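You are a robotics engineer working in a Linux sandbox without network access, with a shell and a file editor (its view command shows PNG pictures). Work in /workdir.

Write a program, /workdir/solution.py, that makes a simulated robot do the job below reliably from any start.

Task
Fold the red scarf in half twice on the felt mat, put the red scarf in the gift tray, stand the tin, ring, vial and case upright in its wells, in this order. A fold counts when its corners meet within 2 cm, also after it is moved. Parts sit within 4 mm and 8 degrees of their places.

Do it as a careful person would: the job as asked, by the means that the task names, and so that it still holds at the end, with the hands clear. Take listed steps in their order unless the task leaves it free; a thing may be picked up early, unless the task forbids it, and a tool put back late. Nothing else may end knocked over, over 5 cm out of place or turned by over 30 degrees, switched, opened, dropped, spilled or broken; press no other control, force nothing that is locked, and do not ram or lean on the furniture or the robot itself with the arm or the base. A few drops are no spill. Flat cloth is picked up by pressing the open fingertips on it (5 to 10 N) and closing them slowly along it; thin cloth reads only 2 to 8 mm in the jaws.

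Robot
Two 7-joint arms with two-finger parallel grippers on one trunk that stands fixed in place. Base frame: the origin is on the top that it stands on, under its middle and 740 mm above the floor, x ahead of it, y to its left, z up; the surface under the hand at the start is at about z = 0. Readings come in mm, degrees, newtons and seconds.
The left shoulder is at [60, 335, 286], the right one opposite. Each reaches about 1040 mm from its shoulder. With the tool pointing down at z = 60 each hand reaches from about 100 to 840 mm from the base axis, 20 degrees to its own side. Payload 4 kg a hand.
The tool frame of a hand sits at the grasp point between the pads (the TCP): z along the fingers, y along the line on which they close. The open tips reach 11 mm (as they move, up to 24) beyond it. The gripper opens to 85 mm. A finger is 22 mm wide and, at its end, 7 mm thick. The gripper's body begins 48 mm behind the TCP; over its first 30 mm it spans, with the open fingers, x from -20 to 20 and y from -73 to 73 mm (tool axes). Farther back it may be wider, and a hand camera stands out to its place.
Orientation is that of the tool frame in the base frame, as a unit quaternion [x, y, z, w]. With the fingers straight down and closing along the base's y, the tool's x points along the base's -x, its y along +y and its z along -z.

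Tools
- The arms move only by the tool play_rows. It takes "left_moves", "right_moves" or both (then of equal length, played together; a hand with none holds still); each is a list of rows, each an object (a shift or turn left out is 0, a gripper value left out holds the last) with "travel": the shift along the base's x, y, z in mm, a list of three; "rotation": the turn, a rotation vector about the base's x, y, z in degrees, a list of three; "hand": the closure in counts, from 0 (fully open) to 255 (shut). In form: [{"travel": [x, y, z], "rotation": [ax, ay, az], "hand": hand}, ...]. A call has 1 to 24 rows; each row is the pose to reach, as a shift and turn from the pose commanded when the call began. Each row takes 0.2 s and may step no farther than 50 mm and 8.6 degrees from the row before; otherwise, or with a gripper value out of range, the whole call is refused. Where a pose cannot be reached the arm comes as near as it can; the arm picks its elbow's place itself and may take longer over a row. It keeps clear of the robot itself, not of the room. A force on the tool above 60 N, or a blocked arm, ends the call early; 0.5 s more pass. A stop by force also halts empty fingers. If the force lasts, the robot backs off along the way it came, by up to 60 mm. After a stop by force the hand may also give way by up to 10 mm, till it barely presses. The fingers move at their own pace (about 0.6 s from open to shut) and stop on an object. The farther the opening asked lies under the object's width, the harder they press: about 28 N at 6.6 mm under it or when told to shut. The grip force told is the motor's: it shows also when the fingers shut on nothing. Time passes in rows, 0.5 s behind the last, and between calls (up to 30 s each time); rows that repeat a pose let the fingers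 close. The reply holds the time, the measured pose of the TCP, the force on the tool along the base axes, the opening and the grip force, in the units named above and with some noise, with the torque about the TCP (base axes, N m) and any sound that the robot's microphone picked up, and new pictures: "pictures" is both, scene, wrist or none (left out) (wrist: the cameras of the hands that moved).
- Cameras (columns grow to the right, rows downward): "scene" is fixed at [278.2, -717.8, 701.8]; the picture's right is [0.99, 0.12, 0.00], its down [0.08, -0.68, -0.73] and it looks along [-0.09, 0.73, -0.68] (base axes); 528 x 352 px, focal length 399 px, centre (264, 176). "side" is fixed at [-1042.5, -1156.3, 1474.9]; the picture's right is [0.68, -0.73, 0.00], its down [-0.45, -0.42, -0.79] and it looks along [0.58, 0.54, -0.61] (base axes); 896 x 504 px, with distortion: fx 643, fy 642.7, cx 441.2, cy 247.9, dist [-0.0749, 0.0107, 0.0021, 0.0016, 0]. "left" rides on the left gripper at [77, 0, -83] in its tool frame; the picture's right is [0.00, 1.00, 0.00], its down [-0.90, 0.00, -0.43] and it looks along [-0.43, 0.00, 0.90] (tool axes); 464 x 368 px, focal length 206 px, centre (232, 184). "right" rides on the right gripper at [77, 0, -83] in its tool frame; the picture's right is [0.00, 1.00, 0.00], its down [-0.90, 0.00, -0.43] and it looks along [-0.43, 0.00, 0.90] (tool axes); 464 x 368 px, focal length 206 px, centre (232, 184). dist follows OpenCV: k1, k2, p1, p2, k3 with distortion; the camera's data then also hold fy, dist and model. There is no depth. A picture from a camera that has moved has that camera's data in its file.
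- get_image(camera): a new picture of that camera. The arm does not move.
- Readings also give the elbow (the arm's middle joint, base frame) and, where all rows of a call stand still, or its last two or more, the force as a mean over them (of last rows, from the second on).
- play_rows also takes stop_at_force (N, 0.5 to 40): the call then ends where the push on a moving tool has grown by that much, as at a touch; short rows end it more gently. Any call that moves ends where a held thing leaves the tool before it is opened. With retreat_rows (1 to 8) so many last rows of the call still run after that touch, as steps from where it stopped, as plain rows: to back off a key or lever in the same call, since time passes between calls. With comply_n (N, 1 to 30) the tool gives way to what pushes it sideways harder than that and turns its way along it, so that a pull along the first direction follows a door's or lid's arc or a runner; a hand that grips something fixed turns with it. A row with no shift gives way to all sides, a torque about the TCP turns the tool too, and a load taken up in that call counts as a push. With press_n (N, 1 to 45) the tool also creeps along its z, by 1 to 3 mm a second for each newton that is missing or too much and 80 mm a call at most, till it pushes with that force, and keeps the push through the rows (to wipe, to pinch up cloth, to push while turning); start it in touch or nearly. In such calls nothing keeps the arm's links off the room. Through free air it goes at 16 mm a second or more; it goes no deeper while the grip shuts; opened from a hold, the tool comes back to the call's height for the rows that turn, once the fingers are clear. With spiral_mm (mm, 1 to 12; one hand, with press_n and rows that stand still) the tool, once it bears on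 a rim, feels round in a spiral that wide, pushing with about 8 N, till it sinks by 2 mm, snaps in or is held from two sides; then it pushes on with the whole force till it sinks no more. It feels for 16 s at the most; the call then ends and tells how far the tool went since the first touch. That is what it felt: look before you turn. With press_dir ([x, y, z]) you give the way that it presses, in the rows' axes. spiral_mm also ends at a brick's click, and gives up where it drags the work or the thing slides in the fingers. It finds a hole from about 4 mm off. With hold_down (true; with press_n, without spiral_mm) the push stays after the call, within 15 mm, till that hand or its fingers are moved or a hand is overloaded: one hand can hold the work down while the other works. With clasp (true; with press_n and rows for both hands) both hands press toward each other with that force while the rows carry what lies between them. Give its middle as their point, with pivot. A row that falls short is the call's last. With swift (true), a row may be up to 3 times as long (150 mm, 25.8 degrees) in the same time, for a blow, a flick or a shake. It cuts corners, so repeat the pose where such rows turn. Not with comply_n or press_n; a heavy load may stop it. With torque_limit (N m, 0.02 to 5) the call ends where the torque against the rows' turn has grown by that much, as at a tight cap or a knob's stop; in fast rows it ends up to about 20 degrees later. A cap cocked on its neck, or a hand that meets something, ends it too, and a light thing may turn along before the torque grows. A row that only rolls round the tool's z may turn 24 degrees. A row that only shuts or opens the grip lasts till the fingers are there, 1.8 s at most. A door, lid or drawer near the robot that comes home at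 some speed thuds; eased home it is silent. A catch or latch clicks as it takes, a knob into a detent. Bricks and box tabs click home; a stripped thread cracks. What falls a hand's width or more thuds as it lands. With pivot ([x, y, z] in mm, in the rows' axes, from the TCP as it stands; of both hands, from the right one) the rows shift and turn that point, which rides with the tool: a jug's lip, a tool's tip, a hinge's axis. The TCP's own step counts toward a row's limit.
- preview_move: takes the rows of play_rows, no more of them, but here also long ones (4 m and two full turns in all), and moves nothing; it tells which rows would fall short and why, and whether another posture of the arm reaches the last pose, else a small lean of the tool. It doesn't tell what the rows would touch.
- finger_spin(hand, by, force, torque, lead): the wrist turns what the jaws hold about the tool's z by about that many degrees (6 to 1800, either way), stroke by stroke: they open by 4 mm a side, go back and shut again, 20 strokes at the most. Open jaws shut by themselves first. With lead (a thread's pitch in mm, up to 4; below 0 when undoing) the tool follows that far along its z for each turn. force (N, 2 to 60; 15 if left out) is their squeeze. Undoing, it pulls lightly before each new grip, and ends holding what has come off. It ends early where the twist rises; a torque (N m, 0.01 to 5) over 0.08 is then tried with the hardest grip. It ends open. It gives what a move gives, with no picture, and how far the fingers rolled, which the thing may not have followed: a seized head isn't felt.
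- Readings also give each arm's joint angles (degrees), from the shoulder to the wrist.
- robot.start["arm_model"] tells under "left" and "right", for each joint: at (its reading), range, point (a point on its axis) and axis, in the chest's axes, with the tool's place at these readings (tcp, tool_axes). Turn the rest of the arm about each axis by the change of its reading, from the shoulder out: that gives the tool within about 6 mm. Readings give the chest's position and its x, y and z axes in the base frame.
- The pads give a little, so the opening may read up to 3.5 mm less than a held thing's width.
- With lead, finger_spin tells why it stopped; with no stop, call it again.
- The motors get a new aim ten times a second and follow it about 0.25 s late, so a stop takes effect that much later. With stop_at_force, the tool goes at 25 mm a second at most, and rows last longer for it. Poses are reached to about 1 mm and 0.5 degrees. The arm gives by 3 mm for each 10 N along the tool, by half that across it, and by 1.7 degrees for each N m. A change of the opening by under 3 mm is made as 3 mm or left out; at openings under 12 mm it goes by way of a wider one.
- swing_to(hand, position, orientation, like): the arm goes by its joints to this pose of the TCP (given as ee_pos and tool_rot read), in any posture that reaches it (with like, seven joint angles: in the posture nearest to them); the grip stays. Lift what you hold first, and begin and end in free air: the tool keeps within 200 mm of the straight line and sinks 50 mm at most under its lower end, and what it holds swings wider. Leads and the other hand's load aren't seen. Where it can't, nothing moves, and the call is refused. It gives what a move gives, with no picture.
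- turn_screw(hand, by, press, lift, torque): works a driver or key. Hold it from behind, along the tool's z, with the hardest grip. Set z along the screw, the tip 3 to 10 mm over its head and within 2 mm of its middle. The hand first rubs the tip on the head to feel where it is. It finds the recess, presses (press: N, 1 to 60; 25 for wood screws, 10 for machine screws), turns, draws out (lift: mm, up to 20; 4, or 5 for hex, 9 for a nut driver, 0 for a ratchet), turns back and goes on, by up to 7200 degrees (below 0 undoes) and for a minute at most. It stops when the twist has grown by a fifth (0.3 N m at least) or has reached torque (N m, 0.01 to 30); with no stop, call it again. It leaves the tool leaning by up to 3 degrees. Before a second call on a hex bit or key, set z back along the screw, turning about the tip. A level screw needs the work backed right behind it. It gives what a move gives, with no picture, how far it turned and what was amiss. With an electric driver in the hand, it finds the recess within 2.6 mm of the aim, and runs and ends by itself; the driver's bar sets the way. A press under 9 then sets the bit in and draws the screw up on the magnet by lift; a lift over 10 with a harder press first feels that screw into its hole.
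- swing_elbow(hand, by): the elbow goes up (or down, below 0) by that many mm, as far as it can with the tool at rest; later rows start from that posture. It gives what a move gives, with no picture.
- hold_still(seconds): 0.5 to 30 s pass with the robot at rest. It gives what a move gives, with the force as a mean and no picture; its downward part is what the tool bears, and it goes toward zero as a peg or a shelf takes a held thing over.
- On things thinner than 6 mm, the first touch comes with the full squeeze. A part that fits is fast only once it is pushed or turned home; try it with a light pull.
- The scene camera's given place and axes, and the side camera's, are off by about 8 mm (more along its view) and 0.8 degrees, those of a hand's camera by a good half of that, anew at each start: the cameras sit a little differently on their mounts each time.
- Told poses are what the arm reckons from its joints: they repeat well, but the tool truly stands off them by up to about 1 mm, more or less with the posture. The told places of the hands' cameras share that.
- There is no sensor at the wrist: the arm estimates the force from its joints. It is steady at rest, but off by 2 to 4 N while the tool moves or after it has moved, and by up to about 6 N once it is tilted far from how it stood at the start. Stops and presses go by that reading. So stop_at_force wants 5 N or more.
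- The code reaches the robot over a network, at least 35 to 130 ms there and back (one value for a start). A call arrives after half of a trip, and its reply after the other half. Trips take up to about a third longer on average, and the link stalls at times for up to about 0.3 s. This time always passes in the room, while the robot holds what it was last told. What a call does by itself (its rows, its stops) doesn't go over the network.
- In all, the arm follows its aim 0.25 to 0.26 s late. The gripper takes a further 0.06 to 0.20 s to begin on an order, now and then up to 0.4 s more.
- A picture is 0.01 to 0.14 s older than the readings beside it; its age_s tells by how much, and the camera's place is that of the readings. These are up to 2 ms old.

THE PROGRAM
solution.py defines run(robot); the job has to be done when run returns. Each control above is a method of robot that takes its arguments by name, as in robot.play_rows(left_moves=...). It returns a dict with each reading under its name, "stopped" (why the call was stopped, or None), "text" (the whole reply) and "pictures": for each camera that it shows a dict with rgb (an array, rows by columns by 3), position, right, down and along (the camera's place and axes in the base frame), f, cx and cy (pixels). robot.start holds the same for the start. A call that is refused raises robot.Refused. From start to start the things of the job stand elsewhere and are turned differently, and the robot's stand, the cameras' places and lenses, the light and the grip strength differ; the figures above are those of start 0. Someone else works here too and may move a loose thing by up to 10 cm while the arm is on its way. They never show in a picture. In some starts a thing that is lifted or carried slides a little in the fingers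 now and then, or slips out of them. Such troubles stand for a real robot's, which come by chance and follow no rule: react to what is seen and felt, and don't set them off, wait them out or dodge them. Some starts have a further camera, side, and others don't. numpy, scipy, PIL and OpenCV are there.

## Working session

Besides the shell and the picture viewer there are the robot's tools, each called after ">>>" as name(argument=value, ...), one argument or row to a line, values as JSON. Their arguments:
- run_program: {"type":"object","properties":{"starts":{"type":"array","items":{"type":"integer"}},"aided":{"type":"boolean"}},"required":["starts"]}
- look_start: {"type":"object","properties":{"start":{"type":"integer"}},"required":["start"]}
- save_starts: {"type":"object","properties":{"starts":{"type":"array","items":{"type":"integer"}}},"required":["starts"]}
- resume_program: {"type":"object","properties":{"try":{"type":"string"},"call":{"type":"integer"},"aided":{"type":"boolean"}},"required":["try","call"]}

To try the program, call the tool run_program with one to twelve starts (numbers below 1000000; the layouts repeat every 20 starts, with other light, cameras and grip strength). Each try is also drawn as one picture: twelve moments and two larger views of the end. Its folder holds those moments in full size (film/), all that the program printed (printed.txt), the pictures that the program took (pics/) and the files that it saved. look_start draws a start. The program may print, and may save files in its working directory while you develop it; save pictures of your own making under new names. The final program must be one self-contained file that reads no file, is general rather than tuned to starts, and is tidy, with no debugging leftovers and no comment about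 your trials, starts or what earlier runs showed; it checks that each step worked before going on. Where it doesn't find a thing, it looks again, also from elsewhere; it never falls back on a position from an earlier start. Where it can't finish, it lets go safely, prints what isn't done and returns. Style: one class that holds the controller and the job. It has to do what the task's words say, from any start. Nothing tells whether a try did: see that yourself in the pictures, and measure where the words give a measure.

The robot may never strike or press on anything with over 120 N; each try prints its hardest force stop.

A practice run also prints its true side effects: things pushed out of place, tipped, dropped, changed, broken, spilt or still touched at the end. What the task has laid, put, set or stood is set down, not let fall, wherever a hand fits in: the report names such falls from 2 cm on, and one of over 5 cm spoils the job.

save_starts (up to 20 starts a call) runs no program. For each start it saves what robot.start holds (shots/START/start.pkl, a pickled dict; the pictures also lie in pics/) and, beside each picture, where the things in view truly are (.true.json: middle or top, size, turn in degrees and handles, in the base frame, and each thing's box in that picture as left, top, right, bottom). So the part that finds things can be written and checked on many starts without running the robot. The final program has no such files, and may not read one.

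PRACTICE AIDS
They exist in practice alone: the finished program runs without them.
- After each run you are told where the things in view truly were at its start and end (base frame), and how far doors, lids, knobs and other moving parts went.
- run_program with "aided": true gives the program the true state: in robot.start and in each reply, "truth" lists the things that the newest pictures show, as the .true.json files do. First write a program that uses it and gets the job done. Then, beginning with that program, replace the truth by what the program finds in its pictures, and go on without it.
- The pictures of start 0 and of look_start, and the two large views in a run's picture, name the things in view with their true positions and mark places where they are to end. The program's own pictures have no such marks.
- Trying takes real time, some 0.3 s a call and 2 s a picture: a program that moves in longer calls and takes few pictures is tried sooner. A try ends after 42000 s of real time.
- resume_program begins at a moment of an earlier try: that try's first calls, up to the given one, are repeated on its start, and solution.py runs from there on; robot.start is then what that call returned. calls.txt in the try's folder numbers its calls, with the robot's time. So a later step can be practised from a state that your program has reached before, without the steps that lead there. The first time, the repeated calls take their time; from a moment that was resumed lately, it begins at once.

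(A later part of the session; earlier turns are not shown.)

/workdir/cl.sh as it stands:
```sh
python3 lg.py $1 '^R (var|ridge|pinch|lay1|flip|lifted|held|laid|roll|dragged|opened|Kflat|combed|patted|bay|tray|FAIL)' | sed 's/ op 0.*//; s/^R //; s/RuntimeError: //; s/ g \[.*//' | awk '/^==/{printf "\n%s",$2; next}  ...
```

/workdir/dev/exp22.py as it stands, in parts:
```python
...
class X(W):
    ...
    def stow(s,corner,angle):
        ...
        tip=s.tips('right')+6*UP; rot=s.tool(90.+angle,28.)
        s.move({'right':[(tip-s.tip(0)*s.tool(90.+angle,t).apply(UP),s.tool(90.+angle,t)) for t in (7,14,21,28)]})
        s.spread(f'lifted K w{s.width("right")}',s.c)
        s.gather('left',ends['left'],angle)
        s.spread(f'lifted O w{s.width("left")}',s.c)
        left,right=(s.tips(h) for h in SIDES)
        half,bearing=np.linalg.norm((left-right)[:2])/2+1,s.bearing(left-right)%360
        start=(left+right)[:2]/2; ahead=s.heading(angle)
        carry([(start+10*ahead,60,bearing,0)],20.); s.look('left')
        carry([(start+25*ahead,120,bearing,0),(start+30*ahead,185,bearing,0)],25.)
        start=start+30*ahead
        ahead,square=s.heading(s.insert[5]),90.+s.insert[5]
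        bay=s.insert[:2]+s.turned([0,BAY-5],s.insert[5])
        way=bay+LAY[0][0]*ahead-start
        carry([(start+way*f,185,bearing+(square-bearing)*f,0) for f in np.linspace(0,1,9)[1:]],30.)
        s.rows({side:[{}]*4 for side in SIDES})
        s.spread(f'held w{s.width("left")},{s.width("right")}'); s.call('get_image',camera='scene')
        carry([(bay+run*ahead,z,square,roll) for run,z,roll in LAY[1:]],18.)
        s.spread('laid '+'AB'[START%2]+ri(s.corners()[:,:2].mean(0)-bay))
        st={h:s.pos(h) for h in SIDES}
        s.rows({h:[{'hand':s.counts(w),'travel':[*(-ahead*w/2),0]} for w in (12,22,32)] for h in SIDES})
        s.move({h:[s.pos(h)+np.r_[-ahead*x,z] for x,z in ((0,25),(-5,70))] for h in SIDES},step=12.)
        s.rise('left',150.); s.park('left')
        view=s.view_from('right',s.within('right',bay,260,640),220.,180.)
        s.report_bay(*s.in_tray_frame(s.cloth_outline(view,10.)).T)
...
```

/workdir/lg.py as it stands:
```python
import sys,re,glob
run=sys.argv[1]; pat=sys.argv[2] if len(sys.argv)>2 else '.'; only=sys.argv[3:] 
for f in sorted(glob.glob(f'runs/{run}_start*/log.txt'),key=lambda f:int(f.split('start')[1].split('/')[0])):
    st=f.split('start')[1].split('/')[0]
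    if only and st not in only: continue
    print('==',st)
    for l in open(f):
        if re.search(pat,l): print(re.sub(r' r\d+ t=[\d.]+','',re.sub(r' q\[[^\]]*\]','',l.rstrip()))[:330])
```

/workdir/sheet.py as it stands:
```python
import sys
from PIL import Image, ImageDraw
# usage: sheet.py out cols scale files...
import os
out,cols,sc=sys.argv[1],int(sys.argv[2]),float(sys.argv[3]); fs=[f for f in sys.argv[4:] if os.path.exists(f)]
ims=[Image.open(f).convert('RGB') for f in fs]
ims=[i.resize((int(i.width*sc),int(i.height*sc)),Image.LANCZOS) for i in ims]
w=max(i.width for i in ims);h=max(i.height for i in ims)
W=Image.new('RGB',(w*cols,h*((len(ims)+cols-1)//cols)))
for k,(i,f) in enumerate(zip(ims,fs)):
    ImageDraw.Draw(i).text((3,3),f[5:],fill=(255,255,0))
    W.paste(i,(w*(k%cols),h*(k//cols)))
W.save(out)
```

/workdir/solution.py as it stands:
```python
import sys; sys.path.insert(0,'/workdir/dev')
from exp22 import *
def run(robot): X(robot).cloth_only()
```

>>> run_program(
  starts=[220,221,224,229],
  aided=true,
)

```text
start 220: the program crashed; ended at 150 s after 71 calls; force stops 0; side effects: neckerchief is still touched; picture: runs/212_start220/film.png
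truly, at the start (base frame, mm): red scarf middle [400.0, 353.0, 3.0], its own corners [[220.0, 533.0, 3.0], [220.0, 173.0, 3.0], [580.0, 173.0, 3.0], [580.0, 533.0, 3.0]], 100% lying open; felt mat top [460.0, 373.0, 3.0], turned 90.0 degrees; gift tray top [292.0, -37.0, 4.0], turned 90.0 degrees; hair pin tin middle [81.0, -224.0, 13.0], turned -163.0 degrees; wooden scarf ring middle [187.0, -309.0, 13.0], turned 4.0 degrees; glitter vial middle [101.0, -143.0, 21.0], turned -26.0 degrees; brooch case middle [392.0, -306.0, 15.0], turned -133.0 degrees; small wicker basket middle [504.0, -78.0, 20.0], turned -91.0 degrees; gift tray middle [292.0, -77.0, 15.0], turned -90.0 degrees
truly, at the end (base frame, mm): red scarf middle [435.0, -47.0, 144.0], its own corners [[442.0, -139.0, 75.0], [431.0, -119.0, 53.0], [429.0, -134.0, 67.0], [434.0, -129.0, 71.0]], 8% lying open; felt mat top [460.0, 373.0, 3.0], turned 90.0 degrees; gift tray top [292.0, -37.0, 4.0], turned 90.0 degrees; hair pin tin middle [81.0, -224.0, 13.0], turned -163.0 degrees; wooden scarf ring middle [187.0, -309.0, 13.0], turned 4.0 degrees; glitter vial middle [101.0, -143.0, 21.0], turned -26.0 degrees; brooch case middle [392.0, -306.0, 15.0], turned -133.0 degrees; small wicker basket middle [504.0, -78.0, 20.0], turned -91.0 degrees; gift tray middle [292.0, -77.0, 15.0], turned -90.0 degrees; bare hair stick middle [232.0, -446.0, 22.0], turned -90.0 degrees
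Traceback (most recent call last):
  File "solution.py", line 3, in run
    def run(robot): X(robot).cloth_only()
                    ~~~~~~~~~~~~~~~~~~~^^
  File "/workdir/dev/wrap.py", line 75, in cloth_only
    s.survey(); O,a=s.fold_once(); s.stow_scarf(s.fold_again(O,a),a)
                                   ~~~~~~~~~~~~^^^^^^^^^^^^^^^^^^^^^
  File "/workdir/dev/exp22.py", line 77, in stow_scarf
    try: s.stow(*a)
         ~~~~~~^^^^
  File "/workdir/dev/exp22.py", line 68, in stow
    carry([(bay+run*ahead,z,square,roll) for run,z,roll in LAY[1:]],18.)
    ~~~~~^^^^^^^^^^^^^^^^^^^^^^^^^^^^^^^^^^^^^^^^^^^^^^^^^^^^^^^^^^^^^^^
  File "/workdir/dev/exp22.py", line 47, in carry
    s.carry_cloth({side:[p[side] for p in poses] for side in SIDES},step)
    ~~~~~~~~~~~~~^^^^^^^^^^^^^^^^^^^^^^^^^^^^^^^^^^^^^^^^^^^^^^^^^^^^^^^^
  File "/workdir/dev/core.py", line 651, in carry_cloth
    rows = self.spaced(paths, step)
  File "/workdir/dev/core.py", line 185, in spaced
    last = {side: (self.pos(side), self.ori(side)) for side in paths}
                   ~~~~~~~~^^^^^^
  File "/workdir/dev/core.py", line 83, in pos
    return np.array(self.now[side + "_ee_pos"], float)
                    ~~~~~~~~^^^^^^^^^^^^^^^^^^
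KeyError: 'left_ee_pos'

start 221: the program crashed; ended at 149 s after 70 calls; force stops 0; side effects: neckerchief is still touched; picture: runs/212_start221/film.png
truly, at the start (base frame, mm): red scarf middle [400.0, 353.0, 3.0], its own corners [[220.0, 533.0, 3.0], [220.0, 173.0, 3.0], [580.0, 173.0, 3.0], [580.0, 533.0, 3.0]], 100% lying open; felt mat top [460.0, 373.0, 3.0], turned 90.0 degrees; gift tray top [292.0, -37.0, 4.0], turned 90.0 degrees; hair pin tin middle [217.0, -318.0, 13.0], turned 50.0 degrees; wooden scarf ring middle [302.0, -301.0, 13.0], turned -33.0 degrees; glitter vial middle [503.0, -315.0, 21.0], turned 85.0 degrees; brooch case middle [396.0, -309.0, 15.0], turned -169.0 degrees; small wicker basket middle [566.0, -109.0, 20.0], turned -74.0 degrees; gift tray middle [292.0, -77.0, 15.0], turned -90.0 degrees; bare hair stick middle [232.0, -446.0, 22.0], turned -90.0 degrees
truly, at the end (base frame, mm): red scarf middle [389.0, -41.0, 143.0], its own corners [[380.0, -123.0, 66.0], [371.0, -112.0, 52.0], [367.0, -124.0, 57.0], [377.0, -117.0, 66.0]], 7% lying open; felt mat top [460.0, 373.0, 3.0], turned 90.0 degrees; gift tray top [292.0, -37.0, 4.0], turned 90.0 degrees; hair pin tin middle [217.0, -318.0, 13.0], turned 50.0 degrees; wooden scarf ring middle [302.0, -301.0, 13.0], turned -33.0 degrees; glitter vial middle [503.0, -315.0, 21.0], turned 85.0 degrees; brooch case middle [396.0, -309.0, 15.0], turned -169.0 degrees; gift tray middle [292.0, -77.0, 15.0], turned -90.0 degrees; small wicker basket middle [566.0, -109.0, 20.0], turned -74.0 degrees; bare hair stick middle [232.0, -446.0, 22.0], turned -90.0 degrees; bare hair stick middle [232.0, -484.0, 22.0], turned -90.0 degrees
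Traceback (most recent call last):
  File "solution.py", line 3, in run
    def run(robot): X(robot).cloth_only()
                    ~~~~~~~~~~~~~~~~~~~^^
  File "/workdir/dev/wrap.py", line 75, in cloth_only
    s.survey(); O,a=s.fold_once(); s.stow_scarf(s.fold_again(O,a),a)
                                   ~~~~~~~~~~~~^^^^^^^^^^^^^^^^^^^^^
  File "/workdir/dev/exp22.py", line 77, in stow_scarf
    try: s.stow(*a)
         ~~~~~~^^^^
  File "/workdir/dev/exp22.py", line 68, in stow
    carry([(bay+run*ahead,z,square,roll) for run,z,roll in LAY[1:]],18.)
    ~~~~~^^^^^^^^^^^^^^^^^^^^^^^^^^^^^^^^^^^^^^^^^^^^^^^^^^^^^^^^^^^^^^^
  File "/workdir/dev/exp22.py", line 47, in carry
    s.carry_cloth({side:[p[side] for p in poses] for side in SIDES},step)
    ~~~~~~~~~~~~~^^^^^^^^^^^^^^^^^^^^^^^^^^^^^^^^^^^^^^^^^^^^^^^^^^^^^^^^
  File "/workdir/dev/core.py", line 651, in carry_cloth
    rows = self.spaced(paths, step)
  File "/workdir/dev/core.py", line 185, in spaced
    last = {side: (self.pos(side), self.ori(side)) for side in paths}
                   ~~~~~~~~^^^^^^
  File "/workdir/dev/core.py", line 83, in pos
    return np.array(self.now[side + "_ee_pos"], float)
                    ~~~~~~~~^^^^^^^^^^^^^^^^^^
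KeyError: 'left_ee_pos'

start 224: the program crashed; ended at 151 s after 72 calls; force stops 0; side effects: neckerchief is still touched; picture: runs/212_start224/film.png
truly, at the start (base frame, mm): red scarf middle [400.0, 53.0, 3.0], its own corners [[220.0, 233.0, 3.0], [220.0, -127.0, 3.0], [580.0, -127.0, 3.0], [580.0, 233.0, 3.0]], 100% lying open; felt mat top [460.0, 73.0, 3.0], turned 90.0 degrees; gift tray top [292.0, -338.0, 4.0], turned 90.0 degrees; hair pin tin middle [565.0, -610.0, 13.0], turned 148.0 degrees; wooden scarf ring middle [143.0, -638.0, 13.0], turned 179.0 degrees; glitter vial middle [202.0, -559.0, 21.0], turned -104.0 degrees; brooch case middle [487.0, -625.0, 15.0], turned 161.0 degrees; bare hair stick middle [232.0, -785.0, 22.0], turned -90.0 degrees; bare hair stick middle [232.0, -747.0, 22.0], turned -90.0 degrees; bare hair stick middle [232.0, -823.0, 22.0], turned -90.0 degrees; stick rest middle [210.0, -785.0, 11.0], turned -90.0 degrees; pearl bead middle [210.0, -930.0, 11.0], turned -90.0 degrees; pearl bead middle [260.0, -930.0, 11.0], turned -90.0 degrees; spacer bead middle [160.0, -930.0, 8.0], turned -90.0 degrees; bead tray middle [210.0, -1030.0, 5.0], turned -90.0 degrees; small wicker basket middle [498.0, -391.0, 20.0], turned -91.0 degrees
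truly, at the end (base frame, mm): red scarf middle [435.0, -344.0, 140.0], its own corners [[442.0, -423.0, 69.0], [417.0, -418.0, 50.0], [440.0, -427.0, 57.0], [456.0, -415.0, 69.0]], 8% lying open; felt mat top [460.0, 73.0, 3.0], turned 90.0 degrees; gift tray top [292.0, -338.0, 4.0], turned 90.0 degrees; hair pin tin middle [565.0, -610.0, 13.0], turned 148.0 degrees; wooden scarf ring middle [143.0, -638.0, 13.0], turned 179.0 degrees; glitter vial middle [202.0, -559.0, 21.0], turned -104.0 degrees; brooch case middle [487.0, -625.0, 15.0], turned 161.0 degrees; small wicker basket middle [498.0, -391.0, 20.0], turned -91.0 degrees; gift tray middle [292.0, -378.0, 15.0], turned -90.0 degrees; bare hair stick middle [232.0, -747.0, 22.0], turned -90.0 degrees
Traceback (most recent call last):
  File "solution.py", line 3, in run
    def run(robot): X(robot).cloth_only()
                    ~~~~~~~~~~~~~~~~~~~^^
  File "/workdir/dev/wrap.py", line 75, in cloth_only
    s.survey(); O,a=s.fold_once(); s.stow_scarf(s.fold_again(O,a),a)
                                   ~~~~~~~~~~~~^^^^^^^^^^^^^^^^^^^^^
  File "/workdir/dev/exp22.py", line 77, in stow_scarf
    try: s.stow(*a)
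         ~~~~~~^^^^
  File "/workdir/dev/exp22.py", line 68, in stow
    carry([(bay+run*ahead,z,square,roll) for run,z,roll in LAY[1:]],18.)
    ~~~~~^^^^^^^^^^^^^^^^^^^^^^^^^^^^^^^^^^^^^^^^^^^^^^^^^^^^^^^^^^^^^^^
  File "/workdir/dev/exp22.py", line 47, in carry
    s.carry_cloth({side:[p[side] for p in poses] for side in SIDES},step)
    ~~~~~~~~~~~~~^^^^^^^^^^^^^^^^^^^^^^^^^^^^^^^^^^^^^^^^^^^^^^^^^^^^^^^^
  File "/workdir/dev/core.py", line 651, in carry_cloth
    rows = self.spaced(paths, step)
  File "/workdir/dev/core.py", line 185, in spaced
    last = {side: (self.pos(side), self.ori(side)) for side in paths}
                   ~~~~~~~~^^^^^^
  File "/workdir/dev/core.py", line 83, in pos
    return np.array(self.now[side + "_ee_pos"], float)
                    ~~~~~~~~^^^^^^^^^^^^^^^^^^
KeyError: 'left_ee_pos'

start 229: the program crashed; ended at 150 s after 71 calls; force stops 0; side effects: neckerchief is still touched; picture: runs/212_start229/film.png
truly, at the start (base frame, mm): red scarf middle [350.0, -97.0, 3.0], its own corners [[170.0, 83.0, 3.0], [170.0, -277.0, 3.0], [530.0, -277.0, 3.0], [530.0, 83.0, 3.0]], 100% lying open; felt mat top [410.0, -77.0, 3.0], turned 90.0 degrees; gift tray top [242.0, -487.0, 4.0], turned 90.0 degrees; hair pin tin middle [11.0, -748.0, 13.0], turned 102.0 degrees; wooden scarf ring middle [230.0, -786.0, 13.0], turned 177.0 degrees; glitter vial middle [86.0, -677.0, 21.0], turned -39.0 degrees; brooch case middle [464.0, -746.0, 15.0], turned -91.0 degrees; small wicker basket middle [462.0, -536.0, 20.0], turned -96.0 degrees; gift tray middle [242.0, -527.0, 15.0], turned -90.0 degrees
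truly, at the end (base frame, mm): red scarf middle [340.0, -495.0, 140.0], its own corners [[325.0, -577.0, 69.0], [319.0, -566.0, 59.0], [325.0, -582.0, 60.0], [318.0, -573.0, 72.0]], 7% lying open; felt mat top [410.0, -77.0, 3.0], turned 90.0 degrees; gift tray top [242.0, -487.0, 4.0], turned 90.0 degrees; hair pin tin middle [11.0, -748.0, 13.0], turned 102.0 degrees; wooden scarf ring middle [230.0, -786.0, 13.0], turned 177.0 degrees; glitter vial middle [86.0, -677.0, 21.0], turned -39.0 degrees; brooch case middle [464.0, -746.0, 15.0], turned -91.0 degrees; gift tray middle [242.0, -527.0, 15.0], turned -90.0 degrees; small wicker basket middle [462.0, -536.0, 20.0], turned -96.0 degrees; bare hair stick middle [182.0, -896.0, 22.0], turned -90.0 degrees
Traceback (most recent call last):
  File "solution.py", line 3, in run
    def run(robot): X(robot).cloth_only()
                    ~~~~~~~~~~~~~~~~~~~^^
  File "/workdir/dev/wrap.py", line 75, in cloth_only
    s.survey(); O,a=s.fold_once(); s.stow_scarf(s.fold_again(O,a),a)
                                   ~~~~~~~~~~~~^^^^^^^^^^^^^^^^^^^^^
  File "/workdir/dev/exp22.py", line 77, in stow_scarf
    try: s.stow(*a)
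         ~~~~~~^^^^
  File "/workdir/dev/exp22.py", line 68, in stow
    carry([(bay+run*ahead,z,square,roll) for run,z,roll in LAY[1:]],18.)
    ~~~~~^^^^^^^^^^^^^^^^^^^^^^^^^^^^^^^^^^^^^^^^^^^^^^^^^^^^^^^^^^^^^^^
  File "/workdir/dev/exp22.py", line 47, in carry
    s.carry_cloth({side:[p[side] for p in poses] for side in SIDES},step)
    ~~~~~~~~~~~~~^^^^^^^^^^^^^^^^^^^^^^^^^^^^^^^^^^^^^^^^^^^^^^^^^^^^^^^^
  File "/workdir/dev/core.py", line 651, in carry_cloth
    rows = self.spaced(paths, step)
  File "/workdir/dev/core.py", line 185, in spaced
    last = {side: (self.pos(side), self.ori(side)) for side in paths}
                   ~~~~~~~~^^^^^^
  File "/workdir/dev/core.py", line 83, in pos
    return np.array(self.now[side + "_ee_pos"], float)
                    ~~~~~~~~^^^^^^^^^^^^^^^^^^
KeyError: 'left_ee_pos'
```

```bash
cd /workdir; sh cl.sh 212; ls runs/212_start220 | tail -8; python3 sheet.py t1.png 4 0.8 runs/212_start22[0149]/v0*_stow_left.png runs/212_start22[0149]/v0*_stow_scene.png
```

```text
220 27.6 28.2; l5.3 r4.7 [1.6, 1.6]; [156,161,161,160] d [-4,5] [0,5];
   flip [-176,9][-195,138] [[1,1],[-4,4],[-4,0],[-5,1]] z [5,3,4,4] max 6 top 25
   lifted K w2.4 [[-4,-4],[-3,5],[-5,-1],[-5,0]] z [5,3,4,4] max 9 top 66
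   lifted O w2.0 [[-7,-3],[-6,5],[-9,-4],[-13,-2]] z [15,3,4,12] max 14 top 45
   held w2.0,2.4 [[8,-9],[-3,11],[-5,-4],[0,1]] z [75,53,67,71] max 32 top 222
   tray [[8,-9],[-3,11],[-5,-4],[0,1]] z [75,53,67,71] max 32 top 222
221 29.1 29.8; l6.8 r4.9 [1.7, 1.7]; [160,159,162,163] d [-3,3] [-3,3];
   flip [-176,10][-192,142] [[1,1],[-1,4],[0,1],[-6,2]] z [5,3,4,4] max 7 top 28
   lifted K w2.0 [[-3,-5],[-1,4],[-1,1],[-8,0]] z [5,3,4,4] max 9 top 51
   lifted O w2.4 [[-3,5],[-3,9],[-1,4],[-7,7]] z [5,3,4,4] max 7 top 47
   held w2.4,2.0 [[6,-4],[-3,7],[-7,-5],[3,2]] z [66,52,57,66] max 20 top 222
   tray [[6,-4],[-4,7],[-6,-5],[4,2]] z [66,52,57,66] max 20 top 222
224 15.7 16.4; l5.6 r5.8 [1.6, 1.6]; [161,161,162,163] d [-2,4] [-1,2];
   flip [-176,8][-194,138] [[-1,2],[-1,4],[-1,0],[1,22]] z [4,3,4,4] max 22 top 27
   lifted K w1.9 [[-5,-9],[-1,3],[-1,-1],[-3,11]] z [4,3,4,4] max 20 top 62
   lifted O w2.9 [[-6,0],[-3,6],[-2,1],[-4,15]] z [4,4,4,4] max 15 top 46
   held w2.6,1.9 [[3,-2],[-22,3],[2,-6],[18,6]] z [69,50,57,69] max 44 top 220
   tray [[3,-2],[-22,3],[1,-6],[17,6]] z [69,50,57,69] max 43 top 220
229 22.8 22.1; l8.4 r4.7 [1.5, 1.5]; [147,148,157,160] d [-13,2] [-9,5];
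   flip [-176,16][-194,141] [[-8,1],[-10,7],[0,2],[-10,0]] z [10,4,6,4] max 11 top 41
   lifted K w2.1 [[-8,-4],[-10,7],[-1,1],[-13,-2]] z [10,4,5,4] max 13 top 73
   lifted O w1.5 [[-10,5],[-10,8],[-3,2],[-13,4]] z [17,9,16,11] max 12 top 46
   held w1.5,2.1 [[4,-2],[-3,8],[3,-8],[-4,2]] z [69,59,60,72] max 17 top 215
   tray [[4,-2],[-4,8],[4,-8],[-4,2]] z [69,59,60,72] max 17 top 215
v043_outline_from_right.pkl
v043_outline_from_right.png
v054_outline_from_right.pkl
v054_outline_from_right.png
v067_stow_left.pkl
v067_stow_left.png
v071_stow_scene.pkl
v071_stow_scene.png
```

View /workdir/t1.png

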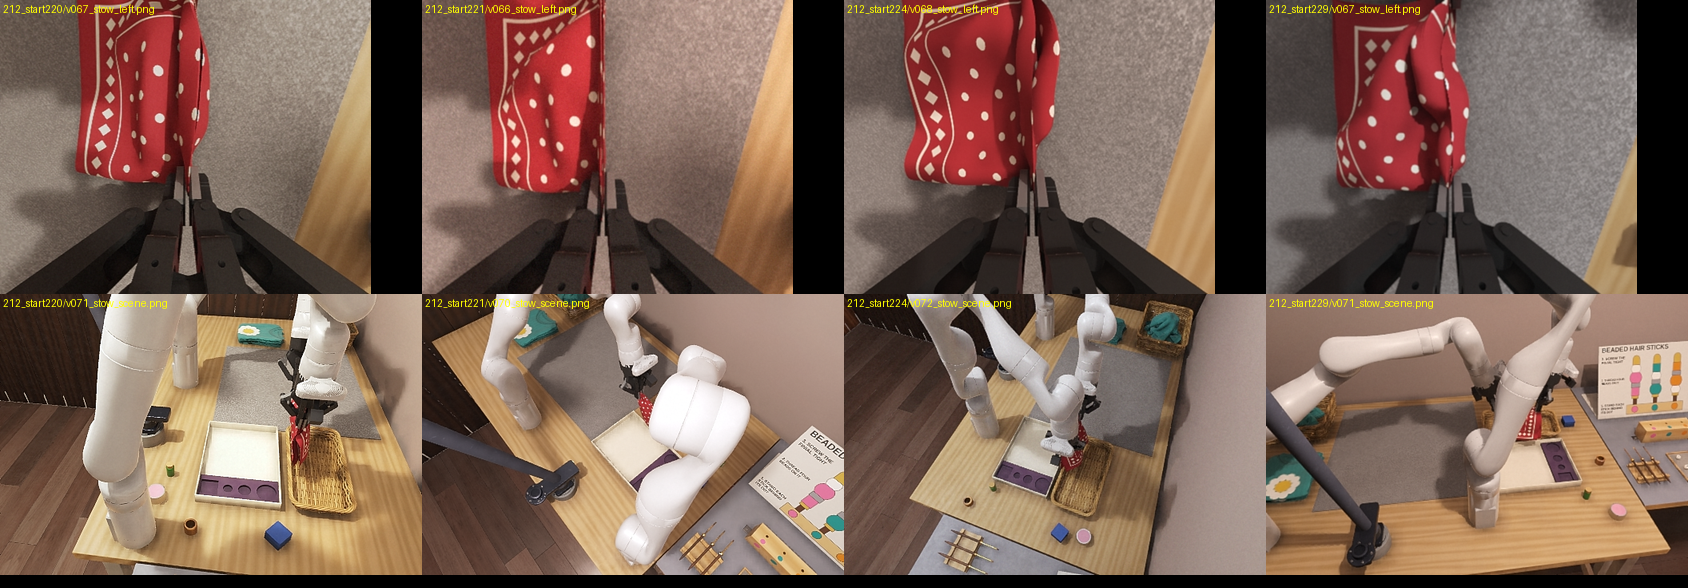

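```bash
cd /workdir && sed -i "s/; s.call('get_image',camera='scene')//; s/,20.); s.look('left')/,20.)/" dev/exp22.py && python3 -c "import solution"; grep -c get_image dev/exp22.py
```

```text
0
```

>>> run_program(
  starts=[220,221,222,223,224,229],
  aided=true,
)

```text
start 220: the program ran to its end; ended at 167 s after 77 calls; force stops 0; side effects: none; picture: runs/213_start220/film.png
truly, at the start (base frame, mm): red scarf middle [400.0, 353.0, 3.0], its own corners [[220.0, 533.0, 3.0], [220.0, 173.0, 3.0], [580.0, 173.0, 3.0], [580.0, 533.0, 3.0]], 100% lying open; felt mat top [460.0, 373.0, 3.0], turned 90.0 degrees; gift tray top [292.0, -37.0, 4.0], turned 90.0 degrees; hair pin tin middle [81.0, -224.0, 13.0], turned -163.0 degrees; wooden scarf ring middle [187.0, -309.0, 13.0], turned 4.0 degrees; glitter vial middle [101.0, -143.0, 21.0], turned -26.0 degrees; brooch case middle [392.0, -306.0, 15.0], turned -133.0 degrees; small wicker basket middle [504.0, -78.0, 20.0], turned -91.0 degrees; gift tray middle [292.0, -77.0, 15.0], turned -90.0 degrees
truly, at the end (base frame, mm): red scarf middle [282.0, -46.0, 11.0], its own corners [[359.0, -136.0, 8.0], [363.0, -125.0, 7.0], [354.0, -140.0, 6.0], [355.0, -131.0, 7.0]], 21% lying open; felt mat top [460.0, 373.0, 3.0], turned 90.0 degrees; gift tray top [292.0, -37.0, 4.0], turned 90.0 degrees; hair pin tin middle [81.0, -224.0, 13.0], turned -163.0 degrees; wooden scarf ring middle [187.0, -309.0, 13.0], turned 4.0 degrees; glitter vial middle [101.0, -143.0, 21.0], turned -26.0 degrees; brooch case middle [392.0, -306.0, 15.0], turned -133.0 degrees; gift tray middle [292.0, -77.0, 15.0], turned -90.0 degrees; small wicker basket middle [504.0, -78.0, 20.0],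 turned -91.0 degrees; folded teal t-shirt middle [345.0, 768.0, 31.0], turned -89.0 degrees; folded teal t-shirt middle [355.0, 772.0, 10.0], turned -91.0 degrees

start 221: the program ran to its end; ended at 165 s after 75 calls; force stops 0; side effects: none; picture: runs/213_start221/film.png
truly, at the start (base frame, mm): red scarf middle [400.0, 353.0, 3.0], its own corners [[220.0, 533.0, 3.0], [220.0, 173.0, 3.0], [580.0, 173.0, 3.0], [580.0, 533.0, 3.0]], 100% lying open; felt mat top [460.0, 373.0, 3.0], turned 90.0 degrees; gift tray top [292.0, -37.0, 4.0], turned 90.0 degrees; hair pin tin middle [217.0, -318.0, 13.0], turned 50.0 degrees; wooden scarf ring middle [302.0, -301.0, 13.0], turned -33.0 degrees; glitter vial middle [503.0, -315.0, 21.0], turned 85.0 degrees; brooch case middle [396.0, -309.0, 15.0], turned -169.0 degrees; small wicker basket middle [566.0, -109.0, 20.0], turned -74.0 degrees; gift tray middle [292.0, -77.0, 15.0], turned -90.0 degrees; bare hair stick middle [232.0, -446.0, 22.0], turned -90.0 degrees
truly, at the end (base frame, mm): red scarf middle [279.0, -46.0, 11.0], its own corners [[363.0, -132.0, 9.0], [362.0, -123.0, 7.0], [352.0, -139.0, 5.0], [354.0, -130.0, 6.0]], 21% lying open; felt mat top [460.0, 373.0, 3.0], turned 90.0 degrees; gift tray top [292.0, -37.0, 4.0], turned 90.0 degrees; hair pin tin middle [217.0, -318.0, 13.0], turned 50.0 degrees; wooden scarf ring middle [302.0, -301.0, 13.0], turned -33.0 degrees; glitter vial middle [503.0, -315.0, 21.0], turned 85.0 degrees; brooch case middle [396.0, -309.0, 15.0], turned -169.0 degrees; gift tray middle [292.0, -77.0, 15.0], turned -90.0 degrees; small wicker basket middle [566.0, -109.0, 20.0], turned -74.0 degrees; folded teal t-shirt middle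 [345.0, 768.0, 31.0], turned -89.0 degrees; folded teal t-shirt middle [355.0, 772.0, 10.0], turned -91.0 degrees

start 222: the program ran to its end; ended at 159 s after 75 calls; force stops 0; side effects: none; picture: runs/213_start222/film.png
truly, at the start (base frame, mm): red scarf middle [400.0, 153.0, 3.0], its own corners [[220.0, 333.0, 3.0], [220.0, -27.0, 3.0], [580.0, -27.0, 3.0], [580.0, 333.0, 3.0]], 100% lying open; felt mat top [460.0, 173.0, 3.0], turned 90.0 degrees; gift tray top [292.0, -237.0, 4.0], turned 90.0 degrees; hair pin tin middle [545.0, -533.0, 13.0], turned -57.0 degrees; wooden scarf ring middle [162.0, -542.0, 13.0], turned -142.0 degrees; glitter vial middle [370.0, -502.0, 21.0], turned 82.0 degrees; brooch case middle [302.0, -531.0, 15.0], turned -171.0 degrees; bare hair stick middle [232.0, -646.0, 22.0], turned -90.0 degrees; bare hair stick middle [232.0, -684.0, 22.0], turned -90.0 degrees; bare hair stick middle [232.0, -722.0, 22.0], turned -90.0 degrees; stick rest middle [210.0, -685.0, 11.0], turned -90.0 degrees; small wicker basket middle [531.0, -291.0, 20.0], turned -88.0 degrees; hair stick pattern card middle [619.0, -845.0, 133.0], turned -90.0 degrees; pearl bead middle [260.0, -830.0, 11.0], turned -90.0 degrees; pearl bead middle [210.0, -830.0, 11.0], turned -90.0 degrees
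truly, at the end (base frame, mm): red scarf middle [280.0, -248.0, 11.0], its own corners [[357.0, -339.0, 7.0], [363.0, -323.0, 8.0], [349.0, -341.0, 6.0], [353.0, -329.0, 6.0]], 21% lying open; felt mat top [460.0, 173.0, 3.0], turned 90.0 degrees; gift tray top [292.0, -237.0, 4.0], turned 90.0 degrees; hair pin tin middle [545.0, -533.0, 13.0], turned -57.0 degrees; wooden scarf ring middle [162.0, -542.0, 13.0], turned -142.0 degrees; glitter vial middle [370.0, -502.0, 21.0], turned 82.0 degrees; brooch case middle [302.0, -531.0, 15.0], turned -171.0 degrees; gift tray middle [292.0, -277.0, 15.0], turned -90.0 degrees; small wicker basket middle [531.0, -291.0, 20.0], turned -88.0 degrees; folded teal t-shirt middle [345.0, 568.0, 31.0], turned -89.0 degrees; folded teal t-shirt middle [355.0, 572.0, 10.0], turned -91.0 degrees

start 223: the program ran to its end; ended at 169 s after 77 calls; force stops 0; side effects: none; picture: runs/213_start223/film.png
truly, at the start (base frame, mm): red scarf middle [400.0, 353.0, 3.0], its own corners [[220.0, 533.0, 3.0], [220.0, 173.0, 3.0], [580.0, 173.0, 3.0], [580.0, 533.0, 3.0]], 100% lying open; felt mat top [460.0, 373.0, 3.0], turned 90.0 degrees; gift tray top [292.0, -37.0, 4.0], turned 90.0 degrees; hair pin tin middle [21.0, -241.0, 13.0], turned 1.0 degrees; wooden scarf ring middle [322.0, -288.0, 13.0], turned 91.0 degrees; glitter vial middle [374.0, -270.0, 21.0], turned -58.0 degrees; brooch case middle [108.0, -138.0, 15.0], turned 102.0 degrees; small wicker basket middle [523.0, -125.0, 20.0], turned -90.0 degrees; gift tray middle [292.0, -77.0, 15.0], turned -90.0 degrees; bare hair stick middle [232.0, -446.0, 22.0], turned -90.0 degrees; bare hair stick middle [232.0, -484.0, 22.0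], turned -90.0 degrees
truly, at the end (base frame, mm): red scarf middle [278.0, -50.0, 11.0], its own corners [[352.0, -140.0, 5.0], [361.0, -126.0, 6.0], [344.0, -144.0, 4.0], [346.0, -135.0, 5.0]], 21% lying open; felt mat top [460.0, 373.0, 3.0], turned 90.0 degrees; gift tray top [292.0, -37.0, 4.0], turned 90.0 degrees; hair pin tin middle [21.0, -241.0, 13.0], turned 1.0 degrees; wooden scarf ring middle [322.0, -288.0, 13.0], turned 91.0 degrees; glitter vial middle [374.0, -270.0, 21.0], turned -58.0 degrees; brooch case middle [108.0, -138.0, 15.0], turned 102.0 degrees; gift tray middle [292.0, -77.0, 15.0], turned -90.0 degrees; small wicker basket middle [523.0, -125.0, 20.0], turned -90.0 degrees; folded teal t-shirt middle [345.0, 768.0, 31.0], turned -89.0 degrees; folded teal t-shirt middle [355.0, 772.0, 10.0], turned -91.0 degrees

start 224: the program ran to its end; ended at 163 s after 76 calls; force stops 0; side effects: none; picture: runs/213_start224/film.png
truly, at the start (base frame, mm): red scarf middle [400.0, 53.0, 3.0], its own corners [[220.0, 233.0, 3.0], [220.0, -127.0, 3.0], [580.0, -127.0, 3.0], [580.0, 233.0, 3.0]], 100% lying open; felt mat top [460.0, 73.0, 3.0], turned 90.0 degrees; gift tray top [292.0, -338.0, 4.0], turned 90.0 degrees; hair pin tin middle [565.0, -610.0, 13.0], turned 148.0 degrees; wooden scarf ring middle [143.0, -638.0, 13.0], turned 179.0 degrees; glitter vial middle [202.0, -559.0, 21.0], turned -104.0 degrees; brooch case middle [487.0, -625.0, 15.0], turned 161.0 degrees; bare hair stick middle [232.0, -785.0, 22.0], turned -90.0 degrees; bare hair stick middle [232.0, -747.0, 22.0], turned -90.0 degrees; bare hair stick middle [232.0, -823.0, 22.0], turned -90.0 degrees; stick rest middle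 [210.0, -785.0, 11.0], turned -90.0 degrees; pearl bead middle [210.0, -930.0, 11.0], turned -90.0 degrees; pearl bead middle [260.0, -930.0, 11.0], turned -90.0 degrees; spacer bead middle [160.0, -930.0, 8.0], turned -90.0 degrees; bead tray middle [210.0, -1030.0, 5.0], turned -90.0 degrees; small wicker basket middle [498.0, -391.0, 20.0], turned -91.0 degrees
truly, at the end (base frame, mm): red scarf middle [282.0, -346.0, 10.0], its own corners [[355.0, -434.0, 6.0], [362.0, -426.0, 4.0], [358.0, -439.0, 5.0], [357.0, -428.0, 6.0]], 21% lying open; felt mat top [460.0, 73.0, 3.0], turned 90.0 degrees; gift tray top [292.0, -338.0, 4.0], turned 90.0 degrees; hair pin tin middle [565.0, -610.0, 13.0], turned 148.0 degrees; wooden scarf ring middle [143.0, -638.0, 13.0], turned 179.0 degrees; glitter vial middle [202.0, -559.0, 21.0], turned -104.0 degrees; brooch case middle [487.0, -625.0, 15.0], turned 161.0 degrees; gift tray middle [292.0, -378.0, 15.0], turned -90.0 degrees; small wicker basket middle [498.0, -391.0, 20.0], turned -91.0 degrees; folded teal t-shirt middle [345.0, 468.0, 31.0], turned -89.0 degrees; folded teal t-shirt middle [355.0, 472.0, 10.0], turned -91.0 degrees

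start 229: the program ran to its end; ended at 172 s after 77 calls; force stops 0; side effects: none; picture: runs/213_start229/film.png
truly, at the start (base frame, mm): red scarf middle [350.0, -97.0, 3.0], its own corners [[170.0, 83.0, 3.0], [170.0, -277.0, 3.0], [530.0, -277.0, 3.0], [530.0, 83.0, 3.0]], 100% lying open; felt mat top [410.0, -77.0, 3.0], turned 90.0 degrees; gift tray top [242.0, -487.0, 4.0], turned 90.0 degrees; hair pin tin middle [11.0, -748.0, 13.0], turned 102.0 degrees; wooden scarf ring middle [230.0, -786.0, 13.0], turned 177.0 degrees; glitter vial middle [86.0, -677.0, 21.0], turned -39.0 degrees; brooch case middle [464.0, -746.0, 15.0], turned -91.0 degrees; small wicker basket middle [462.0, -536.0, 20.0], turned -96.0 degrees; gift tray middle [242.0, -527.0, 15.0], turned -90.0 degrees
truly, at the end (base frame, mm): red scarf middle [223.0, -492.0, 11.0], its own corners [[304.0, -576.0, 10.0], [262.0, -524.0, 4.0], [302.0, -581.0, 6.0], [297.0, -580.0, 6.0]], 21% lying open; felt mat top [410.0, -77.0, 3.0], turned 90.0 degrees; gift tray top [242.0, -487.0, 4.0], turned 90.0 degrees; hair pin tin middle [11.0, -748.0, 13.0], turned 102.0 degrees; wooden scarf ring middle [230.0, -786.0, 13.0], turned 177.0 degrees; glitter vial middle [86.0, -677.0, 21.0], turned -39.0 degrees; brooch case middle [464.0, -746.0, 15.0], turned -91.0 degrees; gift tray middle [242.0, -527.0, 15.0], turned -90.0 degrees; small wicker basket middle [462.0, -536.0, 20.0], turned -96.0 degrees; folded teal t-shirt middle [295.0, 318.0, 31.0], turned -89.0 degrees; folded teal t-shirt middle [305.0, 322.0, 10.0], turned -91.0 degrees; teal t-shirt middle [598.0, 402.0, 40.0], its own corners (two of the hem, then the upper outer ends) [[519.0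, 397.0, 9.0], [591.0, 406.0, 9.0], [647.0, 304.0, 9.0], [543.0, 479.0, 9.0]], the middle of its top edge [682.0, 380.0, 13.0], 20% lying open; wicker basket middle [595.0, 393.0, 45.0], turned -90.0 degrees; bare hair stick middle [182.0, -896.0, 22.0], turned -90.0 degrees
```

```bash
cd /workdir; sh cl.sh 213; python3 sheet.py t1.png 3 1 $(for d in runs/213_start*; do ls $d/v*_stow_right.png | tail -1; done); cat dev/final.py
```

```text
220 27.6 28.2; l6.6 r5.1 [1.6, 1.6]; [152,161,160,161] d [-9,7] [1,6];
   flip [-173,12][-191,140] [[0,0],[0,6],[-2,-1],[-5,3]] z [4,4,4,4] max 7 top 27
   lifted K w2.0 [[-5,-10],[1,6],[-3,-3],[-4,0]] z [4,3,4,4] max 17 top 49
   lifted O w2.4 [[-5,-4],[0,8],[-3,-2],[-3,4]] z [4,3,4,4] max 13 top 44
   held w2.4,2.0 [[11,-7],[-12,9],[-15,-5],[17,2]] z [68,49,59,70] max 36 top 219
   laid A[64,-91] [[1,-3],[6,7],[-3,-7],[-3,2]] z [11,7,6,10] max 17 top 47 bay [-94,71,-98,80]
   tray [[1,-3],[5,8],[-4,-7],[-3,2]] z [8,7,6,7] max 18 top 37
221 29.1 29.8; l5.9 r5.7 [1.7, 1.7]; [158,160,156,163] d [-5,6] [4,8];
   flip [-176,11][-194,142] [[0,2],[-1,8],[-6,1],[-1,9]] z [10,3,4,8] max 10 top 26
   lifted K w2.0 [[-4,-6],[-1,9],[-7,-1],[-7,3]] z [7,3,4,6] max 16 top 50
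   lifted O w2.4 [[-5,1],[-2,12],[-8,0],[-10,5]] z [8,4,4,6] max 13 top 46
   held w2.4,2.0 [[-2,-2],[0,4],[-8,-8],[10,6]] z [70,57,63,68] max 24 top 222
   laid B[65,-88] [[4,-2],[5,8],[-5,-8],[-3,2]] z [12,10,7,8] max 19 top 50 bay [-95,71,-98,82]
   tray [[5,-1],[4,8],[-6,-8],[-4,1]] z [9,7,5,6] max 19 top 31
222 23.0 22.7; l6.9 r4.9 [1.6, 1.6]; [149,162,160,156] d [-7,7] [2,8];
   flip [-172,11][-193,139] [[0,2],[-4,8],[-8,0],[-4,7]] z [4,3,4,4] max 9 top 28
   lifted K w2.4 [[-4,-4],[-4,9],[-8,-1],[-8,3]] z [4,3,4,4] max 13 top 58
   lifted O w2.0 [[-5,-3],[-3,10],[-8,-1],[-8,4]] z [6,4,4,4] max 13 top 50
   held w2.0,2.4 [[4,-8],[-4,12],[0,-6],[-2,2]] z [77,55,73,73] max 31 top 218
   laid A[64,-90] [[0,-8],[8,12],[-6,-8],[-2,4]] z [11,11,9,9] max 24 top 48 bay [-94,72,-101,79]
   tray [[2,-6],[8,10],[-6,-8],[-2,4]] z [7,8,6,6] max 23 top 36
223 29.9 33.2; l5.3 r6.7 [1.6, 1.6]; [159,159,154,163] d [-4,7] [5,7];
   flip [-176,14][-196,144] [[1,4],[-4,7],[-10,-1],[-3,10]] z [4,4,4,4] max 13 top 26
   lifted K w1.9 [[-6,-7],[-5,6],[-12,-4],[-12,1]] z [5,3,4,4] max 13 top 58
   lifted O w1.9 [[-9,-3],[-5,9],[-15,-4],[-12,5]] z [5,3,4,4] max 16 top 47
   held w1.9,1.9 [[26,-10],[-16,9],[-22,-9],[12,11]] z [84,51,70,76] max 57 top 221
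   laid B[60,-94] [[0,-4],[11,10],[-6,-8],[-6,2]] z [5,8,4,5] max 25 top 48 bay [-97,68,-103,75]
   tray [[1,-4],[10,10],[-7,-8],[-5,1]] z [5,6,4,5] max 25 top 35
224 15.7 16.4; l7.6 r6.2 [1.6, 1.6]; [150,162,162,159] d [-9,7] [0,7];
   flip [-177,11][-194,144] [[-2,6],[-4,7],[-4,0],[-1,13]] z [7,3,4,8] max 14 top 26
   lifted K w1.9 [[-5,-4],[-4,7],[-5,0],[-4,9]] z [8,3,4,8] max 13 top 52
   lifted O w2.6 [[-5,3],[-4,9],[-5,0],[-5,11]] z [8,3,4,8] max 12 top 43
   held w2.6,1.9 [[4,2],[-8,4],[-4,-10],[8,5]] z [67,53,60,67] max 21 top 218
   laid A[68,-90] [[-3,-2],[4,5],[0,-8],[-1,4]] z [6,4,5,6] max 14 top 47 bay [-94,74,-98,80]
   tray [[-3,-2],[4,6],[0,-7],[-1,4]] z [6,4,5,6] max 14 top 31
229 22.8 22.1; l6.9 r6.0 [1.5, 1.5]; [160,162,160,162] d [-2,4] [2,5];
   flip [-175,8][-195,141] [[0,2],[0,5],[-2,1],[-8,0]] z [5,4,4,4] max 9 top 27
   lifted K w2.1 [[-6,-5],[1,5],[-2,0],[-9,-3]] z [5,4,4,4] max 13 top 52
   lifted O w2.4 [[-8,-1],[0,8],[-3,2],[-10,0]] z [20,13,13,17] max 14 top 45
   held w2.4,2.1 [[7,-2],[-12,6],[1,-4],[5,-2]] z [65,51,59,67] max 25 top 222
   laid B[59,-70] [[14,-10],[-32,38],[12,-14],[6,-14]] z [11,4,7,6] max 68 top 49 bay [-107,64,-91,88]
   tray [[13,-11],[-29,41],[11,-16],[6,-15]] z [10,4,6,6] max 70 top 40
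"""Builds solution.py from core.py without the logging hooks."""
import re
s=open('/workdir/dev/core.py').read()
s=re.sub(r'    def report\w*\(self[^\n]*\n        pass\n\n?','',s)
s=re.sub(r' *self\.report\w*\([^\n]*\n','',s)
s=re.sub(r'\n\n\n+(    [^ ])',r'\n\n\1',s)
assert 'report(' not in s and 'report_' not in s
open('/workdir/solution.py','w').write(s); compile(s,'solution.py','exec')
print(len(s.split('\n')),'lines; long:',[i+1 for i,l in enumerate(s.split('\n')) if len(l)>120])
```

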